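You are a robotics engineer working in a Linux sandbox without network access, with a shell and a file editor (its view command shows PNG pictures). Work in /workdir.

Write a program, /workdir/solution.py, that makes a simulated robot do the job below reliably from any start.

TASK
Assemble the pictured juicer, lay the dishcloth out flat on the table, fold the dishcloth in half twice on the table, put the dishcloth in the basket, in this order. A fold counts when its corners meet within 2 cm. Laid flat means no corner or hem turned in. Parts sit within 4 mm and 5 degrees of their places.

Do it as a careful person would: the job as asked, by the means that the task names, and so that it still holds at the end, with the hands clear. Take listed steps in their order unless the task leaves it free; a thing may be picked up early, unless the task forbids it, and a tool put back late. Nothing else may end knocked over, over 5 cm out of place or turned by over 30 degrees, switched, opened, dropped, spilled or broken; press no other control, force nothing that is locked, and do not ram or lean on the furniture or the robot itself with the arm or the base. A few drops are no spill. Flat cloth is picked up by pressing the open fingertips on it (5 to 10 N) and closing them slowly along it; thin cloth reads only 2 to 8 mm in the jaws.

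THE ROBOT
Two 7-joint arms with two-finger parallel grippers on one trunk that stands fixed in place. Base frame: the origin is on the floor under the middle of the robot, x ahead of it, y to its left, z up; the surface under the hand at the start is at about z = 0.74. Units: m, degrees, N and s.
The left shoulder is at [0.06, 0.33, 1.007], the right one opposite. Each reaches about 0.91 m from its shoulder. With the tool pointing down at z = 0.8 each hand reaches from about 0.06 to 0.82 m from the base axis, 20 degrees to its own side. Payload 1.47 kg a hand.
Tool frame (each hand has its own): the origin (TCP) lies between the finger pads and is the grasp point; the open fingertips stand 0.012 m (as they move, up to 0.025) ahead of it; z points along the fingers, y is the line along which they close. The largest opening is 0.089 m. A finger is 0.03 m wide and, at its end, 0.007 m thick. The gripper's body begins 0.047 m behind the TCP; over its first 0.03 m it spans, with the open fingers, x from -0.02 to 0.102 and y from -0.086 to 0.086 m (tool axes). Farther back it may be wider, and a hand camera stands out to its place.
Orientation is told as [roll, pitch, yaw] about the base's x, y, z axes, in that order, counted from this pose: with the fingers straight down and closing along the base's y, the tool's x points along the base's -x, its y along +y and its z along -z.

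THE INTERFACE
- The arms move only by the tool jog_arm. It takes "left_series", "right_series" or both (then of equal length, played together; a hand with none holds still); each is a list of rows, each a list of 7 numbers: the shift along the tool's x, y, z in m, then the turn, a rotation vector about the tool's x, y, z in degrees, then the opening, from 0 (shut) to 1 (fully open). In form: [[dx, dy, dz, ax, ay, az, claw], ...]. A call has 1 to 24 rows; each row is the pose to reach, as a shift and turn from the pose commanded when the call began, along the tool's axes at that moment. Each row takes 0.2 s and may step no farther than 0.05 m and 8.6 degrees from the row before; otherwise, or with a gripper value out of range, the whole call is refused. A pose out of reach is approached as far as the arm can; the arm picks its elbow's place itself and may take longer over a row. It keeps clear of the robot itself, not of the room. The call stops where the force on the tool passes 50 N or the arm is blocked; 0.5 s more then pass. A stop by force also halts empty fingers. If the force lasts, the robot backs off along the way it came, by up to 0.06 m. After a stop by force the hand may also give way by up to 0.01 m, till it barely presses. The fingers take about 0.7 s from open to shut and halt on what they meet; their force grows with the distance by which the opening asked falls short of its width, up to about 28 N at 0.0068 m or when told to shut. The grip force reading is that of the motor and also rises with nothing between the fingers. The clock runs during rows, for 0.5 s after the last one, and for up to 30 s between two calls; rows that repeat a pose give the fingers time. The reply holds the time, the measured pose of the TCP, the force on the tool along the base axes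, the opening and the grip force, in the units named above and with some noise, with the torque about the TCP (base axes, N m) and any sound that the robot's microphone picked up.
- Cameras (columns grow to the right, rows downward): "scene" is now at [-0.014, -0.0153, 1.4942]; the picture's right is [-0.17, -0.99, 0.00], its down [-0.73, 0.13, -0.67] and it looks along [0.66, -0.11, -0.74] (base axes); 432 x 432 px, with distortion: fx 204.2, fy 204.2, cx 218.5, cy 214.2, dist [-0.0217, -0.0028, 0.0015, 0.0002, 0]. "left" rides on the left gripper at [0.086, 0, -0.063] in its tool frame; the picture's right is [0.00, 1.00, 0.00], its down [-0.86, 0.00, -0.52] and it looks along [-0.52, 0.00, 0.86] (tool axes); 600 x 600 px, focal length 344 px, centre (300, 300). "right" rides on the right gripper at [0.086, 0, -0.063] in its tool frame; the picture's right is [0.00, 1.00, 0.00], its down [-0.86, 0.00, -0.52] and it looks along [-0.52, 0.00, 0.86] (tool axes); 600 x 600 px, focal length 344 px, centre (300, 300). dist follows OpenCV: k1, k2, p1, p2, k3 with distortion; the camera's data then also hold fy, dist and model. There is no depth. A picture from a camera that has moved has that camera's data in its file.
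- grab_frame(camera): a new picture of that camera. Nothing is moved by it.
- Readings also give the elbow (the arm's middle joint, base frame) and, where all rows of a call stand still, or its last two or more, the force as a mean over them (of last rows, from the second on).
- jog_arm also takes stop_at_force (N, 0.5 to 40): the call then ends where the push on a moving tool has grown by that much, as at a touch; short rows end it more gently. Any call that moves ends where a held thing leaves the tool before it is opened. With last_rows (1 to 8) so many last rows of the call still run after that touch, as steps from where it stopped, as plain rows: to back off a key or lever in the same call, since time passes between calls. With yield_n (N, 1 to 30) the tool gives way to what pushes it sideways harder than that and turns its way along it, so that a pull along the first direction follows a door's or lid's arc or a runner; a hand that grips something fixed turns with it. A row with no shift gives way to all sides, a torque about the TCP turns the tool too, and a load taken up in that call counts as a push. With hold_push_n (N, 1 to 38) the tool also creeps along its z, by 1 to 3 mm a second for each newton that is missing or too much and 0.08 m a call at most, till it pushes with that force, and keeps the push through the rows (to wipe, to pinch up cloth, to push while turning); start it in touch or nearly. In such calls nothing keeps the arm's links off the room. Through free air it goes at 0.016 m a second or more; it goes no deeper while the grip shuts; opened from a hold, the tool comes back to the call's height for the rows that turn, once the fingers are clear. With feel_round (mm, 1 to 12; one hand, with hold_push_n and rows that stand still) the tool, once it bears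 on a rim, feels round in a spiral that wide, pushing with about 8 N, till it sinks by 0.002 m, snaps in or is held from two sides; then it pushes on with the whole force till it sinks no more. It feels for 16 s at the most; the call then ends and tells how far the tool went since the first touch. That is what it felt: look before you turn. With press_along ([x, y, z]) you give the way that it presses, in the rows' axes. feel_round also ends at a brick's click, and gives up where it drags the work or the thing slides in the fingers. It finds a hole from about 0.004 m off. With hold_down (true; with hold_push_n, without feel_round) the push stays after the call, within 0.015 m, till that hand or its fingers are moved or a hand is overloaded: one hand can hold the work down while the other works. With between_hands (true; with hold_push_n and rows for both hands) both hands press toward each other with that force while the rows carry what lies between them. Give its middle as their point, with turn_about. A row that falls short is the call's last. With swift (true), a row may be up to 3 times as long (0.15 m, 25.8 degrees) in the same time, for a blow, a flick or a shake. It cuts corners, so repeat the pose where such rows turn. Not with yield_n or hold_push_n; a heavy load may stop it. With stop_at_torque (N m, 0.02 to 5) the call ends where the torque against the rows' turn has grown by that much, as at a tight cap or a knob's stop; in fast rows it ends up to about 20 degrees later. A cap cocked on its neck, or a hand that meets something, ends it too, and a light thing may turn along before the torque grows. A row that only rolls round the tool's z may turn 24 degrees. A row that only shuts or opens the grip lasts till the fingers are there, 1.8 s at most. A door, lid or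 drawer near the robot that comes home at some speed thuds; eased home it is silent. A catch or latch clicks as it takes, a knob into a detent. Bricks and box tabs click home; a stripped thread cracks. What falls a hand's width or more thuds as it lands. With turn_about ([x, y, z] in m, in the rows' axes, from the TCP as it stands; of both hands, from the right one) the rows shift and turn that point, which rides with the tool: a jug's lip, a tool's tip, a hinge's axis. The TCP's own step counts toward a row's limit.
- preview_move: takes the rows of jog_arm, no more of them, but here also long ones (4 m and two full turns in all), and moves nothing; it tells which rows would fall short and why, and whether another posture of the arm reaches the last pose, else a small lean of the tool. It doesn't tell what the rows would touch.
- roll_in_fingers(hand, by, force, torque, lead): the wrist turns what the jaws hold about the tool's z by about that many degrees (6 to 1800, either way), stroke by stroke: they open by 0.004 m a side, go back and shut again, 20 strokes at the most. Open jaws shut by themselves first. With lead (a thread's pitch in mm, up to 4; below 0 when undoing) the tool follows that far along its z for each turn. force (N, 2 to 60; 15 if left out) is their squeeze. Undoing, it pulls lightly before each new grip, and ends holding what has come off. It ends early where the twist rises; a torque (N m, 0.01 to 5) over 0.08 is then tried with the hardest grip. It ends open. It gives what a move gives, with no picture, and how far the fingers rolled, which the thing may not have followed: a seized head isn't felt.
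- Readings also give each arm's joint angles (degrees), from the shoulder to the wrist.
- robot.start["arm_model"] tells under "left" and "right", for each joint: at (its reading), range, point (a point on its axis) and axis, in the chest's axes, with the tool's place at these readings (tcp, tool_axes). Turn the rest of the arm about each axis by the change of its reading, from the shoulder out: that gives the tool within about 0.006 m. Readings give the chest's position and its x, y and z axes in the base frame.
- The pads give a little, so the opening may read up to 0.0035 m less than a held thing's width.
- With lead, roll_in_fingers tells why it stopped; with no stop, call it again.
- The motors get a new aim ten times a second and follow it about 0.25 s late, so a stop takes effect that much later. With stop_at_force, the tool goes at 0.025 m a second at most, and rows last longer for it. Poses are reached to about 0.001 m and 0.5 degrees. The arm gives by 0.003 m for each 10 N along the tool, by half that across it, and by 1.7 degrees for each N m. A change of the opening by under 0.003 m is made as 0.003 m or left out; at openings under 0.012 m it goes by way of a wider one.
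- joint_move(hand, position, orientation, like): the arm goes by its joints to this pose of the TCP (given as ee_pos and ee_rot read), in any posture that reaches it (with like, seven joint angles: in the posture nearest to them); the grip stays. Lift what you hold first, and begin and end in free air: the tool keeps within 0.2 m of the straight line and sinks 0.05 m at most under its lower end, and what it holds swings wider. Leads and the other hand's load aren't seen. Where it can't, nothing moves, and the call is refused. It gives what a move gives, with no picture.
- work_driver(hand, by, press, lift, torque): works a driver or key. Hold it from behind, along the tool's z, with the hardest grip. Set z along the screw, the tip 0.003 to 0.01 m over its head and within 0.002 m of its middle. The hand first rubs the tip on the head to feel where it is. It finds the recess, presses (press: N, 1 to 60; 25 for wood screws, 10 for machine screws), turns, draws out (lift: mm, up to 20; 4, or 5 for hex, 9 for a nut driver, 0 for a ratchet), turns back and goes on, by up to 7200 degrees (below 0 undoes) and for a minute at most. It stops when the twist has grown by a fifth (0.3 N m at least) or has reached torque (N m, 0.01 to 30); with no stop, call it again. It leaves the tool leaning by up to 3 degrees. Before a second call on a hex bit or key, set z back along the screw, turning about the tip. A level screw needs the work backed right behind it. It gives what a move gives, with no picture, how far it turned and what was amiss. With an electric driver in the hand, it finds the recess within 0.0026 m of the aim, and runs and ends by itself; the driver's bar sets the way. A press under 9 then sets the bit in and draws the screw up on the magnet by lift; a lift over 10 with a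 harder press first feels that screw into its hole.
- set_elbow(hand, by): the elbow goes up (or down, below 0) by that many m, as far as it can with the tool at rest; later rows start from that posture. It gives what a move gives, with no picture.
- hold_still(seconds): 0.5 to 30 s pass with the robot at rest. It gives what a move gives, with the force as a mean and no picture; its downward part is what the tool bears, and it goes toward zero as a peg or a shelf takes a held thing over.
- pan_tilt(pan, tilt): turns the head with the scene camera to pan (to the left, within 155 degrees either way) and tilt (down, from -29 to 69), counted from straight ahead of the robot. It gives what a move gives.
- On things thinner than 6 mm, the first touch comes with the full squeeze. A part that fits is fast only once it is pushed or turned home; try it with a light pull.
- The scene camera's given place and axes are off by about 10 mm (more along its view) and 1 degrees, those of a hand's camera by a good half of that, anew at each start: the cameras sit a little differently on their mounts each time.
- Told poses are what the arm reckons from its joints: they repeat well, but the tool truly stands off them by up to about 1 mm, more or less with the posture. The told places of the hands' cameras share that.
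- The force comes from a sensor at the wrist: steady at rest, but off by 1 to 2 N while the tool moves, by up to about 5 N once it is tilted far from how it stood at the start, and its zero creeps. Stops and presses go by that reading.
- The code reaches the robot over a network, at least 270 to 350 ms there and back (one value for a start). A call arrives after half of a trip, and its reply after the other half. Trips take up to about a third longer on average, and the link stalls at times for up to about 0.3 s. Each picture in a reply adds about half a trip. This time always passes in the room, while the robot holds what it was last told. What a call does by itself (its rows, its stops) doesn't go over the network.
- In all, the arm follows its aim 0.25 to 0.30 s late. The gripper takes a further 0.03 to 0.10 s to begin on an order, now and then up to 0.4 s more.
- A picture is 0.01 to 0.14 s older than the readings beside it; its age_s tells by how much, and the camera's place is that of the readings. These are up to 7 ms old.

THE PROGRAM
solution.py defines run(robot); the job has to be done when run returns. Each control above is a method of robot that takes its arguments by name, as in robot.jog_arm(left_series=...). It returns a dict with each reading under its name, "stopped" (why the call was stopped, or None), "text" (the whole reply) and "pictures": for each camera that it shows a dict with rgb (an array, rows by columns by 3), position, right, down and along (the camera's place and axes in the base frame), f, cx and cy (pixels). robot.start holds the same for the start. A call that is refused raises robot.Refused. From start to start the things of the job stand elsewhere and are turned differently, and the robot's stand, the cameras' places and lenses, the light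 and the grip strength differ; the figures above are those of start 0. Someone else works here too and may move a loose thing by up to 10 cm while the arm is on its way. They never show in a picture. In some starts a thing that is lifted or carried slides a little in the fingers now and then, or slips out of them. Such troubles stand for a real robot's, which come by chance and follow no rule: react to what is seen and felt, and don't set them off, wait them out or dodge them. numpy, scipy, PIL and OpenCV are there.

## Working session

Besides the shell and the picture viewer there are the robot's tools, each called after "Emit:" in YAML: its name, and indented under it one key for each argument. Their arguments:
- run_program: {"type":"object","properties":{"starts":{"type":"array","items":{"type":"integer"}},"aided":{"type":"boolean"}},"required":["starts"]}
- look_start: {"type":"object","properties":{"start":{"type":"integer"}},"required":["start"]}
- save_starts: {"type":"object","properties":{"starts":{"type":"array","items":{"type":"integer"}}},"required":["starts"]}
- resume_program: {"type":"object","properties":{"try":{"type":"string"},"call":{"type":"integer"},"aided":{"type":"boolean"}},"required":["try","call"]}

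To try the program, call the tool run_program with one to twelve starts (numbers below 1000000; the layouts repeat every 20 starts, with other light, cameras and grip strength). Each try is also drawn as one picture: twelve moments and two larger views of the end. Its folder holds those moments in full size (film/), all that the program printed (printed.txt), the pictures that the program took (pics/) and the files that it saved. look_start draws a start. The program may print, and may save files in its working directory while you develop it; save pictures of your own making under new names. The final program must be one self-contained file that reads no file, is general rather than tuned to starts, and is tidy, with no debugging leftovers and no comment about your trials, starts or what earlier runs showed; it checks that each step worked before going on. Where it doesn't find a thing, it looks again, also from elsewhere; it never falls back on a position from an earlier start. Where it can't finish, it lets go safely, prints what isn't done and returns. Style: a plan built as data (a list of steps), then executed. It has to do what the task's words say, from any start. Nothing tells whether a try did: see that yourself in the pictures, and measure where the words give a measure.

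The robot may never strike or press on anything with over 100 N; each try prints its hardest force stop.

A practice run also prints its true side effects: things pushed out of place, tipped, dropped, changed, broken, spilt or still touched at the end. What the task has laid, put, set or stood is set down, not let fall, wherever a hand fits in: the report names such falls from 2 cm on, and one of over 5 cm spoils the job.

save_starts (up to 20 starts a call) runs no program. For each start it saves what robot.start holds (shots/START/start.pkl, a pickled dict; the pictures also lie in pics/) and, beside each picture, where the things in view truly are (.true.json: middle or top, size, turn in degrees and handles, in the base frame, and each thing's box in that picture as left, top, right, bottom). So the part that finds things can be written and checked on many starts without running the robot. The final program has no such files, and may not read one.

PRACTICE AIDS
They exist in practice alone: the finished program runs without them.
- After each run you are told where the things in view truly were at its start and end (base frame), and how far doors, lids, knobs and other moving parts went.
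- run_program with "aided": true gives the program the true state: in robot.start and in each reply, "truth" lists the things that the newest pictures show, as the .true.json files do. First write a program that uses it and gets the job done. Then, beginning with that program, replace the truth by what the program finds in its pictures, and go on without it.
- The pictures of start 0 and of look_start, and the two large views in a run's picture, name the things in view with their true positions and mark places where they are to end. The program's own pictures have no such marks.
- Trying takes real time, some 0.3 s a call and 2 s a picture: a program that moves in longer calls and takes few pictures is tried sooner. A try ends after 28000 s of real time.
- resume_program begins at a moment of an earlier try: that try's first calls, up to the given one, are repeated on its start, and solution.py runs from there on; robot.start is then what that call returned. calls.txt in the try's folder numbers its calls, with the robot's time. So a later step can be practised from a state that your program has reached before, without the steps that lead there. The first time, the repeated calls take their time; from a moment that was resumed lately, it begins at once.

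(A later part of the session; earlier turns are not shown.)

Emit:
run_program:
  starts: [60,61,62,63,64,65,66,73,74,76,79,69]
  aided: true

```text
start 60: the program ran to its end; ended at 551 s after 227 calls; force stops 0; side effects: none; picture: runs/048_start60/film.png
truly, at the start (base frame, m): juicer stand middle [0.383, -0.042, 0.754], turned -106.0 degrees; juice cup middle [0.483, 0.335, 0.781], turned 10.0 degrees; pip strainer middle [0.307, 0.33, 0.757], turned -90.0 degrees; pulp sieve middle [0.546, 0.028, 0.753], turned 111.0 degrees; lemon cone middle [0.37, 0.21, 0.771], turned -90.0 degrees; dust dome middle [0.487, 0.19, 0.778], turned -90.0 degrees; lime cone middle [0.31, 0.162, 0.761], turned -90.0 degrees; dome grip middle [0.275, 0.226, 0.755], turned -90.0 degrees; dishcloth middle [0.365, -0.425, 0.756], its own corners [[0.492, -0.39, 0.741], [0.434, -0.548, 0.741], [0.263, -0.408, 0.741], [0.329, -0.265, 0.741]], 42% lying open; table top [0.585, 0.165, 0.74], turned 90.0 degrees; linen tray top [0.771, -0.402, 0.745], turned -116.0 degrees; draining tray middle [0.395, 0.262, 0.746], turned -90.0 degrees; leaflet middle [0.715, 0.02, 0.873], turned -90.0 degrees; basket middle [0.771, -0.402, 0.76], turned -116.0 degrees
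truly, at the end (base frame, m): juicer stand middle [0.383, -0.042, 0.754], turned -106.0 degrees; juice cup middle [0.483, 0.335, 0.781], turned 10.0 degrees; pip strainer middle [0.307, 0.33, 0.757], turned -90.0 degrees; pulp sieve middle [0.546, 0.028, 0.753], turned 111.0 degrees; lemon cone middle [0.37, 0.21, 0.771], turned -90.0 degrees; dust dome middle [0.487, 0.19, 0.778], turned -90.0 degrees; lime cone middle [0.31, 0.162, 0.761], turned -90.0 degrees; dome grip middle [0.275, 0.226, 0.755], turned -90.0 degrees; dishcloth middle [0.344, -0.382, 0.741], its own corners [[0.197, -0.185, 0.751], [0.199, -0.578, 0.749], [0.494, -0.58, 0.741], [0.477, -0.198, 0.765]], 100% lying open; table top [0.585, 0.165, 0.74], turned 90.0 degrees
RuntimeError: rounds

start 61: the program ran to its end; ended at 480 s after 209 calls; force stops 0; side effects: none; picture: runs/048_start61/film.png
truly, at the start (base frame, m): juicer stand middle [0.458, 0.15, 0.754], turned 21.0 degrees; juice cup middle [0.63, 0.48, 0.781], turned 11.0 degrees; pip strainer middle [0.454, 0.47, 0.757], turned -89.0 degrees; pulp sieve middle [0.651, 0.135, 0.753], turned 15.0 degrees; lemon cone middle [0.52, 0.352, 0.771], turned -89.0 degrees; dust dome middle [0.637, 0.335, 0.778], turned -89.0 degrees; lime cone middle [0.461, 0.302, 0.761], turned -89.0 degrees; dome grip middle [0.425, 0.366, 0.755], turned -89.0 degrees; dishcloth middle [0.515, -0.263, 0.755], its own corners [[0.676, -0.249, 0.741], [0.618, -0.372, 0.741], [0.367, -0.291, 0.741], [0.464, -0.093, 0.741]], 44% lying open; table top [0.735, 0.315, 0.74], turned 90.0 degrees; linen tray top [0.839, -0.284, 0.745], turned -103.0 degrees; draining tray middle [0.544, 0.404, 0.746], turned -89.0 degrees
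truly, at the end (base frame, m): juicer stand middle [0.458, 0.15, 0.754], turned 21.0 degrees; juice cup middle [0.63, 0.48, 0.781], turned 11.0 degrees; pip strainer middle [0.454, 0.47, 0.757], turned -89.0 degrees; pulp sieve middle [0.651, 0.135, 0.753], turned 15.0 degrees; lemon cone middle [0.52, 0.352, 0.771], turned -89.0 degrees; dust dome middle [0.637, 0.335, 0.778], turned -89.0 degrees; lime cone middle [0.461, 0.302, 0.761], turned -89.0 degrees; dome grip middle [0.425, 0.366, 0.755], turned -89.0 degrees; dishcloth middle [0.812, -0.291, 0.752], its own corners [[0.725, -0.363, 0.747], [0.732, -0.363, 0.746], [0.726, -0.349, 0.747], [0.728, -0.366, 0.754]], 25% lying open; table top [0.735, 0.315, 0.74], turned 90.0 degrees; linen tray top [0.839, -0.284, 0.745], turned -103.0 degrees
[] 2

start 62: the program ran to its end; ended at 552 s after 239 calls; force stops 0; side effects: none; picture: runs/048_start62/film.png
truly, at the start (base frame, m): juicer stand middle [0.43, 0.047, 0.754], turned -60.0 degrees; juice cup middle [0.573, 0.429, 0.781], turned 12.0 degrees; pip strainer middle [0.397, 0.419, 0.757], turned -88.0 degrees; pulp sieve middle [0.64, 0.087, 0.753], turned 80.0 degrees; lemon cone middle [0.464, 0.301, 0.771], turned -88.0 degrees; dust dome middle [0.581, 0.284, 0.778], turned -88.0 degrees; lime cone middle [0.405, 0.251, 0.761], turned -88.0 degrees; dome grip middle [0.368, 0.314, 0.755], turned -88.0 degrees; dishcloth middle [0.467, -0.27, 0.755], its own corners [[0.623, -0.24, 0.741], [0.557, -0.403, 0.741], [0.338, -0.27, 0.741], [0.417, -0.104, 0.741]], 45% lying open; table top [0.685, 0.265, 0.74], turned 90.0 degrees; linen tray top [0.742, -0.302, 0.745], turned -81.0 degrees; draining tray middle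 [0.487, 0.354, 0.746], turned -88.0 degrees; leaflet middle [0.81, 0.1, 0.873], turned -91.0 degrees
truly, at the end (base frame, m): juicer stand middle [0.43, 0.047, 0.754], turned -60.0 degrees; juice cup middle [0.573, 0.429, 0.781], turned 12.0 degrees; pip strainer middle [0.397, 0.419, 0.757], turned -88.0 degrees; pulp sieve middle [0.64, 0.087, 0.753], turned 80.0 degrees; lemon cone middle [0.464, 0.301, 0.771], turned -88.0 degrees; dust dome middle [0.581, 0.284, 0.778], turned -88.0 degrees; lime cone middle [0.405, 0.251, 0.761], turned -88.0 degrees; dome grip middle [0.368, 0.314, 0.755], turned -88.0 degrees; dishcloth middle [0.44, -0.299, 0.741], its own corners [[0.295, -0.102, 0.753], [0.292, -0.491, 0.741], [0.589, -0.495, 0.741], [0.567, -0.125, 0.741]], 100% lying open; table top [0.685, 0.265, 0.74], turned 90.0 degrees; linen tray top [0.742, -0.302, 0.745], turned -81.0 degrees; basket middle [0.742, -0.302, 0.76], turned -81.0 degrees
RuntimeError: rounds

start 63: the program ran to its end; ended at 824 s after 346 calls; force stops 0; side effects: none; picture: runs/048_start63/film.png
truly, at the start (base frame, m): juicer stand middle [0.431, 0.0, 0.754], turned -69.0 degrees; juice cup middle [0.583, 0.385, 0.781], turned 10.0 degrees; pip strainer middle [0.388, 0.391, 0.757], turned 116.0 degrees; pulp sieve middle [0.639, 0.078, 0.753], turned -153.0 degrees; lemon cone middle [0.47, 0.26, 0.771], turned -90.0 degrees; dust dome middle [0.587, 0.24, 0.778], turned -90.0 degrees; lime cone middle [0.41, 0.212, 0.761], turned -90.0 degrees; dome grip middle [0.375, 0.276, 0.755], turned -90.0 degrees; dishcloth middle [0.461, -0.316, 0.755], its own corners [[0.603, -0.265, 0.741], [0.547, -0.415, 0.741], [0.363, -0.303, 0.744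], [0.382, -0.164, 0.741]], 42% lying open; table top [0.685, 0.215, 0.74], turned 90.0 degrees; linen tray top [0.8, -0.346, 0.745], turned -98.0 degrees; draining tray middle [0.495, 0.312, 0.746], turned -90.0 degrees
truly, at the end (base frame, m): juicer stand middle [0.431, 0.0, 0.754], turned -69.0 degrees; juice cup middle [0.583, 0.385, 0.781], turned 10.0 degrees; pip strainer middle [0.388, 0.391, 0.757], turned 116.0 degrees; pulp sieve middle [0.639, 0.078, 0.753], turned -153.0 degrees; lemon cone middle [0.47, 0.26, 0.771], turned -90.0 degrees; dust dome middle [0.587, 0.24, 0.778], turned -90.0 degrees; lime cone middle [0.41, 0.212, 0.761], turned -90.0 degrees; dome grip middle [0.375, 0.276, 0.755], turned -90.0 degrees; dishcloth middle [0.793, -0.353, 0.749], its own corners [[0.704, -0.435, 0.752], [0.706, -0.423, 0.746], [0.712, -0.435, 0.748], [0.705, -0.432, 0.747]], 26% lying open; table top [0.685, 0.215, 0.74], turned 90.0 degrees; linen tray top [0.8, -0.346, 0.745], turned -98.0 degrees
[] 6

start 64: the program ran to its end; ended at 564 s after 233 calls; force stops 0; side effects: none; picture: runs/048_start64/film.png
truly, at the start (base frame, m): juicer stand middle [0.409, 0.132, 0.754], turned -135.0 degrees; juice cup middle [0.533, 0.485, 0.781], turned 10.0 degrees; pip strainer middle [0.357, 0.48, 0.757], turned -90.0 degrees; pulp sieve middle [0.585, 0.166, 0.753], turned 167.0 degrees; lemon cone middle [0.42, 0.36, 0.771], turned -90.0 degrees; dust dome middle [0.537, 0.34, 0.778], turned -90.0 degrees; lime cone middle [0.36, 0.312, 0.761], turned -90.0 degrees; dome grip middle [0.325, 0.376, 0.755], turned -90.0 degrees; dishcloth middle [0.435, -0.23, 0.756], its own corners [[0.542, -0.156, 0.741], [0.561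, -0.325, 0.741], [0.343, -0.262, 0.741], [0.327, -0.099, 0.741]], 42% lying open; table top [0.635, 0.315, 0.74], turned 90.0 degrees; linen tray top [0.765, -0.295, 0.745], turned -77.0 degrees; draining tray middle [0.445, 0.412, 0.746], turned -90.0 degrees; leaflet middle [0.767, 0.165, 0.873], turned -88.0 degrees
truly, at the end (base frame, m): juicer stand middle [0.409, 0.132, 0.754], turned -135.0 degrees; juice cup middle [0.533, 0.485, 0.781], turned 10.0 degrees; pip strainer middle [0.357, 0.48, 0.757], turned -90.0 degrees; pulp sieve middle [0.585, 0.166, 0.753], turned 167.0 degrees; lemon cone middle [0.42, 0.36, 0.771], turned -90.0 degrees; dust dome middle [0.537, 0.34, 0.778], turned -90.0 degrees; lime cone middle [0.36, 0.312, 0.761], turned -90.0 degrees; dome grip middle [0.325, 0.376, 0.755], turned -90.0 degrees; dishcloth middle [0.352, -0.242, 0.743], its own corners [[0.496, -0.046, 0.741], [0.47, -0.44, 0.741], [0.247, -0.431, 0.742], [0.248, -0.074, 0.747]], 79% lying open; table top [0.635, 0.315, 0.74], turned 90.0 degrees; linen tray top [0.765, -0.295, 0.745], turned -77.0 degrees; draining tray middle [0.445, 0.412, 0.746], turned -90.0 degrees
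RuntimeError: rounds

start 65: the program ran to its end; ended at 484 s after 211 calls; force stops 0; side effects: none; picture: runs/048_start65/film.png
truly, at the start (base frame, m): juicer stand middle [0.329, 0.007, 0.754], turned 159.0 degrees; juice cup middle [0.483, 0.385, 0.781], turned 10.0 degrees; pip strainer middle [0.296, 0.394, 0.757], turned -15.0 degrees; pulp sieve middle [0.526, 0.059, 0.753], turned 56.0 degrees; lemon cone middle [0.37, 0.26, 0.771], turned -90.0 degrees; dust dome middle [0.487, 0.24, 0.778], turned -90.0 degrees; lime cone middle [0.31, 0.212, 0.761], turned -90.0 degrees; dome grip middle [0.275, 0.276, 0.755], turned -90.0 degrees; dishcloth middle [0.371, -0.365, 0.751], its own corners [[0.5, -0.371, 0.741], [0.404, -0.5, 0.741], [0.272, -0.328, 0.747], [0.355, -0.192, 0.741]], 45% lying open; table top [0.585, 0.215, 0.74], turned 90.0 degrees; linen tray top [0.793, -0.354, 0.745], turned -73.0 degrees; draining tray middle [0.395, 0.312, 0.746], turned -90.0 degrees; leaflet middle [0.714, 0.083, 0.873], turned -91.0 degrees
truly, at the end (base frame, m): juicer stand middle [0.329, 0.007, 0.754], turned 159.0 degrees; juice cup middle [0.483, 0.385, 0.781], turned 10.0 degrees; pip strainer middle [0.296, 0.394, 0.757], turned -15.0 degrees; pulp sieve middle [0.526, 0.059, 0.753], turned 56.0 degrees; lemon cone middle [0.37, 0.26, 0.771], turned -90.0 degrees; dust dome middle [0.487, 0.24, 0.778], turned -90.0 degrees; lime cone middle [0.31, 0.212, 0.761], turned -90.0 degrees; dome grip middle [0.275, 0.276, 0.755], turned -90.0 degrees; dishcloth middle [0.782, -0.363, 0.749], its own corners [[0.735, -0.473, 0.747], [0.737, -0.468, 0.746], [0.72, -0.457, 0.746], [0.737, -0.473, 0.757]], 26% lying open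; table top [0.585, 0.215, 0.74], turned 90.0 degrees; linen tray top [0.793, -0.354, 0.745], turned -73.0 degrees
[] 2

start 66: the program ran to its end; ended at 827 s after 346 calls; force stops 1, the hardest at 50 N; side effects: none; picture: runs/048_start66/film.png
truly, at the start (base frame, m): juicer stand middle [0.442, -0.045, 0.754], turned -112.0 degrees; juice cup middle [0.583, 0.335, 0.781], turned 10.0 degrees; pip strainer middle [0.407, 0.33, 0.757], turned -90.0 degrees; pulp sieve middle [0.615, -0.029, 0.753], turned -109.0 degrees; lemon cone middle [0.47, 0.21, 0.771], turned -90.0 degrees; dust dome middle [0.587, 0.19, 0.778], turned -90.0 degrees; lime cone middle [0.41, 0.162, 0.761], turned -90.0 degrees; dome grip middle [0.375, 0.226, 0.755], turned -90.0 degrees; dishcloth middle [0.47, -0.456, 0.75], its own corners [[0.592, -0.415, 0.741], [0.554, -0.567, 0.741], [0.348, -0.469, 0.741], [0.396, -0.295, 0.741]], 45% lying open; table top [0.685, 0.165, 0.74], turned 90.0 degrees; linen tray top [0.85, -0.393, 0.745], turned -72.0 degrees; draining tray middle [0.495, 0.262, 0.746], turned -90.0 degrees; basket middle [0.85, -0.393, 0.76], turned -72.0 degrees; leaflet middle [0.809, 0.027, 0.873], turned -86.0 degrees
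truly, at the end (base frame, m): juicer stand middle [0.442, -0.045, 0.754], turned -112.0 degrees; juice cup middle [0.583, 0.335, 0.781], turned 10.0 degrees; pip strainer middle [0.407, 0.33, 0.757], turned -90.0 degrees; pulp sieve middle [0.615, -0.029, 0.753], turned -109.0 degrees; lemon cone middle [0.47, 0.21, 0.771], turned -90.0 degrees; dust dome middle [0.587, 0.19, 0.778], turned -90.0 degrees; lime cone middle [0.41, 0.162, 0.761], turned -90.0 degrees; dome grip middle [0.375, 0.226, 0.755], turned -90.0 degrees; dishcloth middle [0.835, -0.403, 0.749], its own corners [[0.78, -0.505, 0.764], [0.785, -0.509, 0.755], [0.784, -0.501, 0.746], [0.785, -0.503, 0.764]], 26% lying open; table top [0.685, 0.165, 0.74], turned 90.0 degrees; linen tray top [0.85, -0.393, 0.745], turned -72.0 degrees
[] 5

start 73: the program ran to its end; ended at 483 s after 207 calls; force stops 0; side effects: none; picture: runs/048_start73/film.png
truly, at the start (base frame, m): juicer stand middle [0.338, 0.189, 0.754], turned -56.0 degrees; juice cup middle [0.517, 0.537, 0.781], turned 9.0 degrees; pip strainer middle [0.341, 0.535, 0.757], turned -91.0 degrees; pulp sieve middle [0.567, 0.175, 0.753], turned -162.0 degrees; lemon cone middle [0.402, 0.414, 0.771], turned -91.0 degrees; dust dome middle [0.519, 0.392, 0.778], turned -91.0 degrees; lime cone middle [0.342, 0.367, 0.761], turned -91.0 degrees; dome grip middle [0.307, 0.431, 0.755], turned -91.0 degrees; dishcloth middle [0.429, -0.123, 0.754], its own corners [[0.557, -0.08, 0.741], [0.528, -0.253, 0.741], [0.331, -0.115, 0.741], [0.354, 0.04, 0.741]], 46% lying open; table top [0.635, 0.365, 0.74], turned 90.0 degrees; linen tray top [0.777, -0.225, 0.745], turned -116.0 degrees; draining tray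 middle [0.428, 0.465, 0.746], turned -91.0 degrees; leaflet middle [0.761, 0.226, 0.873], turned -87.0 degrees
truly, at the end (base frame, m): juicer stand middle [0.338, 0.189, 0.754], turned -56.0 degrees; juice cup middle [0.517, 0.537, 0.781], turned 9.0 degrees; pip strainer middle [0.341, 0.535, 0.757], turned -91.0 degrees; pulp sieve middle [0.567, 0.175, 0.753], turned -162.0 degrees; lemon cone middle [0.402, 0.414, 0.771], turned -91.0 degrees; dust dome middle [0.519, 0.392, 0.778], turned -91.0 degrees; lime cone middle [0.342, 0.367, 0.761], turned -91.0 degrees; dome grip middle [0.307, 0.431, 0.755], turned -91.0 degrees; dishcloth middle [0.762, -0.229, 0.749], its own corners [[0.653, -0.268, 0.747], [0.656, -0.273, 0.747], [0.653, -0.264, 0.746], [0.654, -0.269, 0.761]], 27% lying open; table top [0.635, 0.365, 0.74], turned 90.0 degrees; linen tray top [0.777, -0.225, 0.745], turned -116.0 degrees; draining tray middle [0.428, 0.465, 0.746], turned -91.0 degrees
[] 2

start 74: the program ran to its end; ended at 561 s after 242 calls; force stops 0; side effects: none; picture: runs/048_start74/film.png
truly, at the start (base frame, m): juicer stand middle [0.407, -0.016, 0.754], turned 102.0 degrees; juice cup middle [0.572, 0.338, 0.781], turned 15.0 degrees; pip strainer middle [0.397, 0.317, 0.757], turned -85.0 degrees; pulp sieve middle [0.581, 0.02, 0.753], turned 16.0 degrees; lemon cone middle [0.47, 0.203, 0.771], turned -85.0 degrees; dust dome middle [0.588, 0.193, 0.778], turned -85.0 degrees; lime cone middle [0.415, 0.15, 0.761], turned -85.0 degrees; dome grip middle [0.374, 0.211, 0.755], turned -85.0 degrees; dishcloth middle [0.469, -0.451, 0.752], its own corners [[0.62, -0.45, 0.741], [0.521, -0.569, 0.742], [0.386, -0.416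, 0.741], [0.437, -0.276, 0.741]], 43% lying open; table top [0.685, 0.165, 0.74], turned 90.0 degrees; linen tray top [0.869, -0.412, 0.745], turned -61.0 degrees; draining tray middle [0.491, 0.257, 0.746], turned -85.0 degrees; leaflet middle [0.818, 0.065, 0.873], turned -91.0 degrees
truly, at the end (base frame, m): juicer stand middle [0.407, -0.016, 0.754], turned 102.0 degrees; juice cup middle [0.572, 0.338, 0.781], turned 15.0 degrees; pip strainer middle [0.397, 0.317, 0.757], turned -85.0 degrees; pulp sieve middle [0.581, 0.02, 0.753], turned 16.0 degrees; lemon cone middle [0.47, 0.203, 0.771], turned -85.0 degrees; dust dome middle [0.588, 0.193, 0.778], turned -85.0 degrees; lime cone middle [0.415, 0.15, 0.761], turned -85.0 degrees; dome grip middle [0.374, 0.211, 0.755], turned -85.0 degrees; dishcloth middle [0.833, -0.423, 0.757], its own corners [[0.815, -0.525, 0.765], [0.822, -0.499, 0.746], [0.829, -0.529, 0.746], [0.817, -0.526, 0.746]], 19% lying open; table top [0.685, 0.165, 0.74], turned 90.0 degrees
[] 3

start 76: the program ran to its end; ended at 553 s after 242 calls; force stops 0; side effects: none; picture: runs/048_start76/film.png
truly, at the start (base frame, m): juicer stand middle [0.491, 0.149, 0.754], turned -65.0 degrees; juice cup middle [0.602, 0.499, 0.781], turned 83.0 degrees; pip strainer middle [0.458, 0.508, 0.757], turned 8.0 degrees; pulp sieve middle [0.663, 0.125, 0.753], turned -31.0 degrees; lemon cone middle [0.517, 0.365, 0.771], turned -92.0 degrees; dust dome middle [0.634, 0.34, 0.778], turned -92.0 degrees; lime cone middle [0.456, 0.319, 0.761], turned -92.0 degrees; dome grip middle [0.423, 0.384, 0.755], turned -92.0 degrees; dishcloth middle [0.53, -0.284, 0.754], its own corners [[0.666, -0.26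, 0.741], [0.625, -0.404, 0.741], [0.438, -0.269, 0.745], [0.462, -0.117, 0.741]], 41% lying open; table top [0.735, 0.315, 0.74], turned 90.0 degrees; linen tray top [0.838, -0.242, 0.745], turned -81.0 degrees; draining tray middle [0.544, 0.416, 0.746], turned -92.0 degrees
truly, at the end (base frame, m): juicer stand middle [0.491, 0.149, 0.754], turned -65.0 degrees; juice cup middle [0.602, 0.499, 0.781], turned 83.0 degrees; pip strainer middle [0.458, 0.508, 0.757], turned 8.0 degrees; pulp sieve middle [0.663, 0.125, 0.753], turned -31.0 degrees; lemon cone middle [0.517, 0.365, 0.771], turned -92.0 degrees; dust dome middle [0.634, 0.34, 0.778], turned -92.0 degrees; lime cone middle [0.456, 0.319, 0.761], turned -92.0 degrees; dome grip middle [0.423, 0.384, 0.755], turned -92.0 degrees; dishcloth middle [0.827, -0.25, 0.749], its own corners [[0.764, -0.349, 0.756], [0.765, -0.341, 0.746], [0.766, -0.35, 0.747], [0.758, -0.345, 0.75]], 26% lying open; table top [0.735, 0.315, 0.74], turned 90.0 degrees; linen tray top [0.838, -0.242, 0.745], turned -81.0 degrees
[] 3

start 79: the program ran to its end; ended at 510 s after 221 calls; force stops 0; side effects: none; picture: runs/048_start79/film.png
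truly, at the start (base frame, m): juicer stand middle [0.413, 0.077, 0.754], turned -124.0 degrees; juice cup middle [0.533, 0.435, 0.781], turned 10.0 degrees; pip strainer middle [0.357, 0.43, 0.757], turned -90.0 degrees; pulp sieve middle [0.576, 0.105, 0.753], turned 104.0 degrees; lemon cone middle [0.42, 0.31, 0.771], turned -90.0 degrees; dust dome middle [0.537, 0.29, 0.778], turned -90.0 degrees; lime cone middle [0.36, 0.262, 0.761], turned -90.0 degrees; dome grip middle [0.325, 0.326, 0.755], turned -90.0 degrees; dishcloth middle [0.445, -0.348, 0.752], its own corners [[0.573, -0.275, 0.741], [0.535, -0.451, 0.741], [0.328, -0.372, 0.741], [0.359, -0.2, 0.741]], 45% lying open; table top [0.635, 0.265, 0.74], turned 90.0 degrees; linen tray top [0.683, -0.265, 0.745], turned -93.0 degrees; draining tray middle [0.445, 0.362, 0.746], turned -90.0 degrees; basket middle [0.683, -0.265, 0.76], turned -93.0 degrees; leaflet middle [0.765, 0.131, 0.873], turned -87.0 degrees
truly, at the end (base frame, m): juicer stand middle [0.413, 0.077, 0.754], turned -124.0 degrees; juice cup middle [0.533, 0.435, 0.781], turned 10.0 degrees; pip strainer middle [0.357, 0.43, 0.757], turned -90.0 degrees; pulp sieve middle [0.576, 0.105, 0.753], turned 104.0 degrees; lemon cone middle [0.42, 0.31, 0.771], turned -90.0 degrees; dust dome middle [0.537, 0.29, 0.778], turned -90.0 degrees; lime cone middle [0.36, 0.262, 0.761], turned -90.0 degrees; dome grip middle [0.325, 0.326, 0.755], turned -90.0 degrees; dishcloth middle [0.713, -0.219, 0.749], its own corners [[0.615, -0.281, 0.75], [0.615, -0.282, 0.748], [0.612, -0.272, 0.746], [0.614, -0.281, 0.76]], 26% lying open; table top [0.635, 0.265, 0.74], turned 90.0 degrees; linen tray top [0.715, -0.213, 0.745], turned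 -114.0 degrees; draining tray middle [0.445, 0.362, 0.746], turned -90.0 degrees
[] 2

start 69: the program ran to its end; ended at 491 s after 208 calls; force stops 0; side effects: none; picture: runs/048_start69/film.png
truly, at the start (base frame, m): juicer stand middle [0.294, 0.15, 0.754], turned 10.0 degrees; juice cup middle [0.473, 0.539, 0.781], turned 5.0 degrees; pip strainer middle [0.297, 0.548, 0.757], turned -95.0 degrees; pulp sieve middle [0.498, 0.203, 0.753], turned -2.0 degrees; lemon cone middle [0.35, 0.424, 0.771], turned -95.0 degrees; dust dome middle [0.465, 0.394, 0.778], turned -95.0 degrees; lime cone middle [0.286, 0.381, 0.761], turned -95.0 degrees; dome grip middle [0.257, 0.448, 0.755], turned -95.0 degrees; dishcloth middle [0.376, -0.181, 0.755], its own corners [[0.505, -0.172, 0.741], [0.451, -0.308, 0.741], [0.265, -0.155, 0.741], [0.333, -0.008, 0.741]], 42% lying open; table top [0.585, 0.365, 0.74], turned 90.0 degrees; linen tray top [0.695, -0.234, 0.745], turned -62.0 degrees; draining tray middle [0.379, 0.473, 0.746], turned -95.0 degrees; leaflet middle [0.713, 0.235, 0.873], turned -91.0 degrees
truly, at the end (base frame, m): juicer stand middle [0.294, 0.15, 0.754], turned 10.0 degrees; juice cup middle [0.473, 0.539, 0.781], turned 5.0 degrees; pip strainer middle [0.297, 0.548, 0.757], turned -95.0 degrees; pulp sieve middle [0.498, 0.203, 0.753], turned -2.0 degrees; lemon cone middle [0.35, 0.424, 0.771], turned -95.0 degrees; dust dome middle [0.465, 0.394, 0.778], turned -95.0 degrees; lime cone middle [0.286, 0.381, 0.761], turned -95.0 degrees; dishcloth middle [0.689, -0.243, 0.749], its own corners [[0.668, -0.36, 0.749], [0.668, -0.358, 0.747], [0.663, -0.353, 0.746], [0.673, -0.358, 0.756]], 26%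 lying open; table top [0.585, 0.365, 0.74], turned 90.0 degrees; linen tray top [0.695, -0.234, 0.745], turned -62.0 degrees; draining tray middle [0.379, 0.473, 0.746], turned -95.0 degrees
[] 2
```

```bash
cd /workdir; python3 dev/sum.py 48; cat dev/sheet.py dev/pics.py dev/lg.py | head -80
```

```text
60 0.42@40 [0.227] 0.91@74 !!@82 SLIP the left hand has not got hold of the dishcloth 0.93@99 [0.354] 0.99@131 [0.379] oor@151 1.0@163 [0.326] oor@182 oor@183 1.0@195 [0.341] oor@214 oor@215 1.0@227 !!RuntimeError: rounds wall 1310 sim 550.1
61 0.44@40 [0.277] 0.98@74 [0.372] 1.0@106 FLAT@106 open 1.0 up 10/10/5/8 sides 295/390/293/395 F1@125 4/11 w3.7 F2@177 8 w5.9 oor@199 IN@207 18 wall 1178 sim 480.0
62 0.45@40 [0.244] 0.93@76 [0.347] 0.91@108 [0.387] 0.96@144 [0.325] 0.81@175 [0.338] 1.0@207 [0.331] 1.0@239 !!RuntimeError: rounds wall 1440 sim 551.4
63 0.42@40 [0.258] 0.82@76 [0.420] 0.56@110 [0.356] 0.46@146 [0.368] 0.78@178 [0.346] 0.98@210 [0.371] 1.0@242 FLAT@242 open 1.0 up 3/0/0/11 sides 287/390/295/387 F1@262 4/11 w2.7 F2@314 12 w6.7 IN@344 14 wall 1965 sim 823.8
64 0.42@40 !!@49 SLIP the right hand has not got hold of the dishcloth 0.47@64 [0.420] oor@84 0.52@98 [0.362] oor@117 0.53@131 [0.420] oor@151 0.52@165 [0.420] oor@185 0.51@199 [0.357] 0.79@233 !!RuntimeError: rounds wall 1391 sim 562.8
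65 0.45@40 [0.252] 0.98@74 [0.373] oor@94 1.0@106 FLAT@106 open 1.0 up 2/6/5/4 sides 295/393/293/394 F1@126 5/9 w3.6 F2@178 9 w6.8 IN@209 26 wall 1251 sim 483.8
66 0.45@40 [0.247] 0.9@74 !@92 stopped in row 21 (left hand): the arm w !!@92 SLIP a hand is held up with the dishcloth !@93 stopped in row 13 (left hand): the force oor@99 0.19@111 0.19@116 draw 0.39@140 [0.362] 0.64@172 [0.414] 0.76@208 [0.331] 0.98@242 FLAT@242 open 0.98 up 6/14/1/14 sides 290/391/292/381 F1@262 15/24 w4.4 F2@314 21 w6.5 IN@344 19 wall 1928 sim 827.3
69 0.42@40 [0.261] 0.96@73 [0.372] 1.0@104 FLAT@104 open 1.0 up 12/8/0/4 sides 293/385/295/398 F1@123 10/12 w4.0 F2@175 11 w5.7 IN@206 15 wall 1212 sim 491.2
73 0.46@40 [0.255] 0.98@73 [0.368] oor@90 1.0@104 FLAT@104 open 1.0 up 0/8/0/11 sides 293/387/294/394 F1@123 5/11 w3.6 F2@175 16 w6.5 oor@197 oor@198 IN@205 16 wall 1111 sim 482.9
74 0.43@40 [0.263] 0.96@74 [0.343] 0.99@106 [0.384] 0.99@138 FLAT@138 open 0.99 up 1/12/0/2 sides 296/391/293/394 F1@158 5/8 w3.2 F2@210 18 w6.4 IN@240 33 wall 1432 sim 561.1
76 0.41@40 [0.270] 0.94@76 [0.362] 0.87@108 [0.382] 1.0@139 FLAT@139 open 1.0 up 7/0/7/1 sides 294/392/294/392 F1@158 5/9 w2.7 oor@202 oor@203 F2@210 22 w14.1 IN@240 13 wall 1313 sim 553.0
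79 0.45@40 [0.240] 0.91@85 [0.358] oor@103 1.0@117 FLAT@117 open 1.0 up 3/5/0/10 sides 291/392/296/395 F1@136 5/9 w3.9 F2@189 13 w5.9 IN@219 17 wall 1249 sim 509.9
"""sheet.py RUN [starts]: one row of top-down looks per start"""
exec(open('/workdir/dev/env.py').read())
import re
run=int(sys.argv[1]); rows=[]; sel=[a for a in sys.argv[2:] if a.isdigit()]; S=int(next((a[1:] for a in sys.argv[2:] if a[0]=='s'),200)); skip=int(next((a[1:] for a in sys.argv[2:] if a[0]=='k'),0))
for d in sorted(glob.glob(f'/workdir/runs/{run:03d}_start*'),key=lambda d:int(d.split('start')[1])):
    if sel and d.split('start')[1] not in sel: continue
    F=files(d,'right'); cam=camera(d,'right'); k=0; idx=[]
    for l in open(d+'/log.txt'):
        if 'pic right' in l: k+=1; n=re.match(r'  #(\d+)',l)[1]
        if l.startswith('look'): idx.append([k-1,n,l,None])
        if l.startswith('side') and idx: idx[-1][3]=[float(x) for x in re.findall(r'-?\d+\.\d*',l)[1:5]]
    off=len(F)-k; ims=[]
    for i,n,l,side in idx[skip:]:
        V=View(load(F[i-1+off]),*cam)
        P=np.array([[float(x) for x in m] for m in re.findall(r'\((-?[\d.]+), (-?[\d.]+), ([\d.]+)\)',l)]); c=(P[:,:2].min(0)+P[:,:2].max(0))/2
        g=Map(c,0.235,0.47/(S*2)); im=np.clip(g.of(V,V.rgb,0.742)[::-1,::-1]*1.25,0,255).astype(np.uint8).copy()
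        Q=lambda p:tuple(int(round(v)) for v in (g.xy.shape[0]-1-(np.array(p[:2])-g.origin)/g.step)[::-1])
        if side:
            for p in (side[:2],side[2:]): cv2.circle(im,Q(p),8,(0,255,0),2)
        m=re.search(r"'CLOTH', (\[\[.*\]\])",l)
        if m:
            for j,p in enumerate(eval(m[1])): cv2.putText(im,str(j),tuple(np.add(Q(p),(-6,6)).tolist()),0,.7,(0,255,255),2)
        cv2.putText(im,'%s @%s'%(d.split('start')[1],n),(5,24),0,.8,(255,255,255),2); ims.append(cv2.resize(im,(S,S),interpolation=cv2.INTER_AREA))
    rows.append(ims)
W=min(9,max(map(len,rows))); rows=[r[i:i+W] for r in rows for i in range(0,len(r),W)]
cv2.imwrite('/workdir/v/m.png',np.vstack([np.hstack(r+[np.zeros((S,S,3),np.uint8)]*(W-len(r))) for r in rows])[:,:,::-1])
"""pics.py RUN START SIZE slice [hand]: raw pictures"""
exec(open('/workdir/dev/env.py').read())
d=f'/workdir/runs/{int(sys.argv[1]):03d}_start{sys.argv[2]}'; F=eval(f"files(d,sys.argv[5] if len(sys.argv)>5 else 'right')[{sys.argv[4]}]"); S=int(sys.argv[3]); ims=[]
for f in F:
    im=np.clip(load(f)['rgb'][60:540,60:540]*1.25,0,255).astype(np.uint8).copy(); cv2.putText(im,os.path.basename(f)[:3],(5,30),0,1,(255,255,255),2); ims.append(im)
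sheet(ims,cols=1600//S,size=S)
"""lg.py RUN START [from_call [to_call]] : compact log"""
import sys,re,glob
d=glob.glob(f'/workdir/runs/{int(sys.argv[1]):03d}_start{sys.argv[2]}')[0]
a=int(sys.argv[3]) if len(sys.argv)>3 else 0; b=int(sys.argv[4]) if len(sys.argv)>4 else 10**6
n=0
for l in open(d+'/log.txt'):
    m=re.match(r'  #(\d+)',l)
    if m: n=int(m[1])
    if not a<=n<=b or ' pic ' in l: continue
    l=re.sub(r"'press_along': \[[^\]]*\]",'',l.rstrip()); l=re.sub(r'(\d\.\d{3})\d+',r'\1',l) if not m else l
    l=l.replace(', ',' ').replace("'",'').replace('[0.','[.').replace(' 0.',' .').replace('-0.','-.').replace('jog_a','j')
    print(l[:260])
```

```bash
cd /workdir; python3 dev/sheet.py 48 60 62 63 64 66 s220
```

```text
(no output)
```

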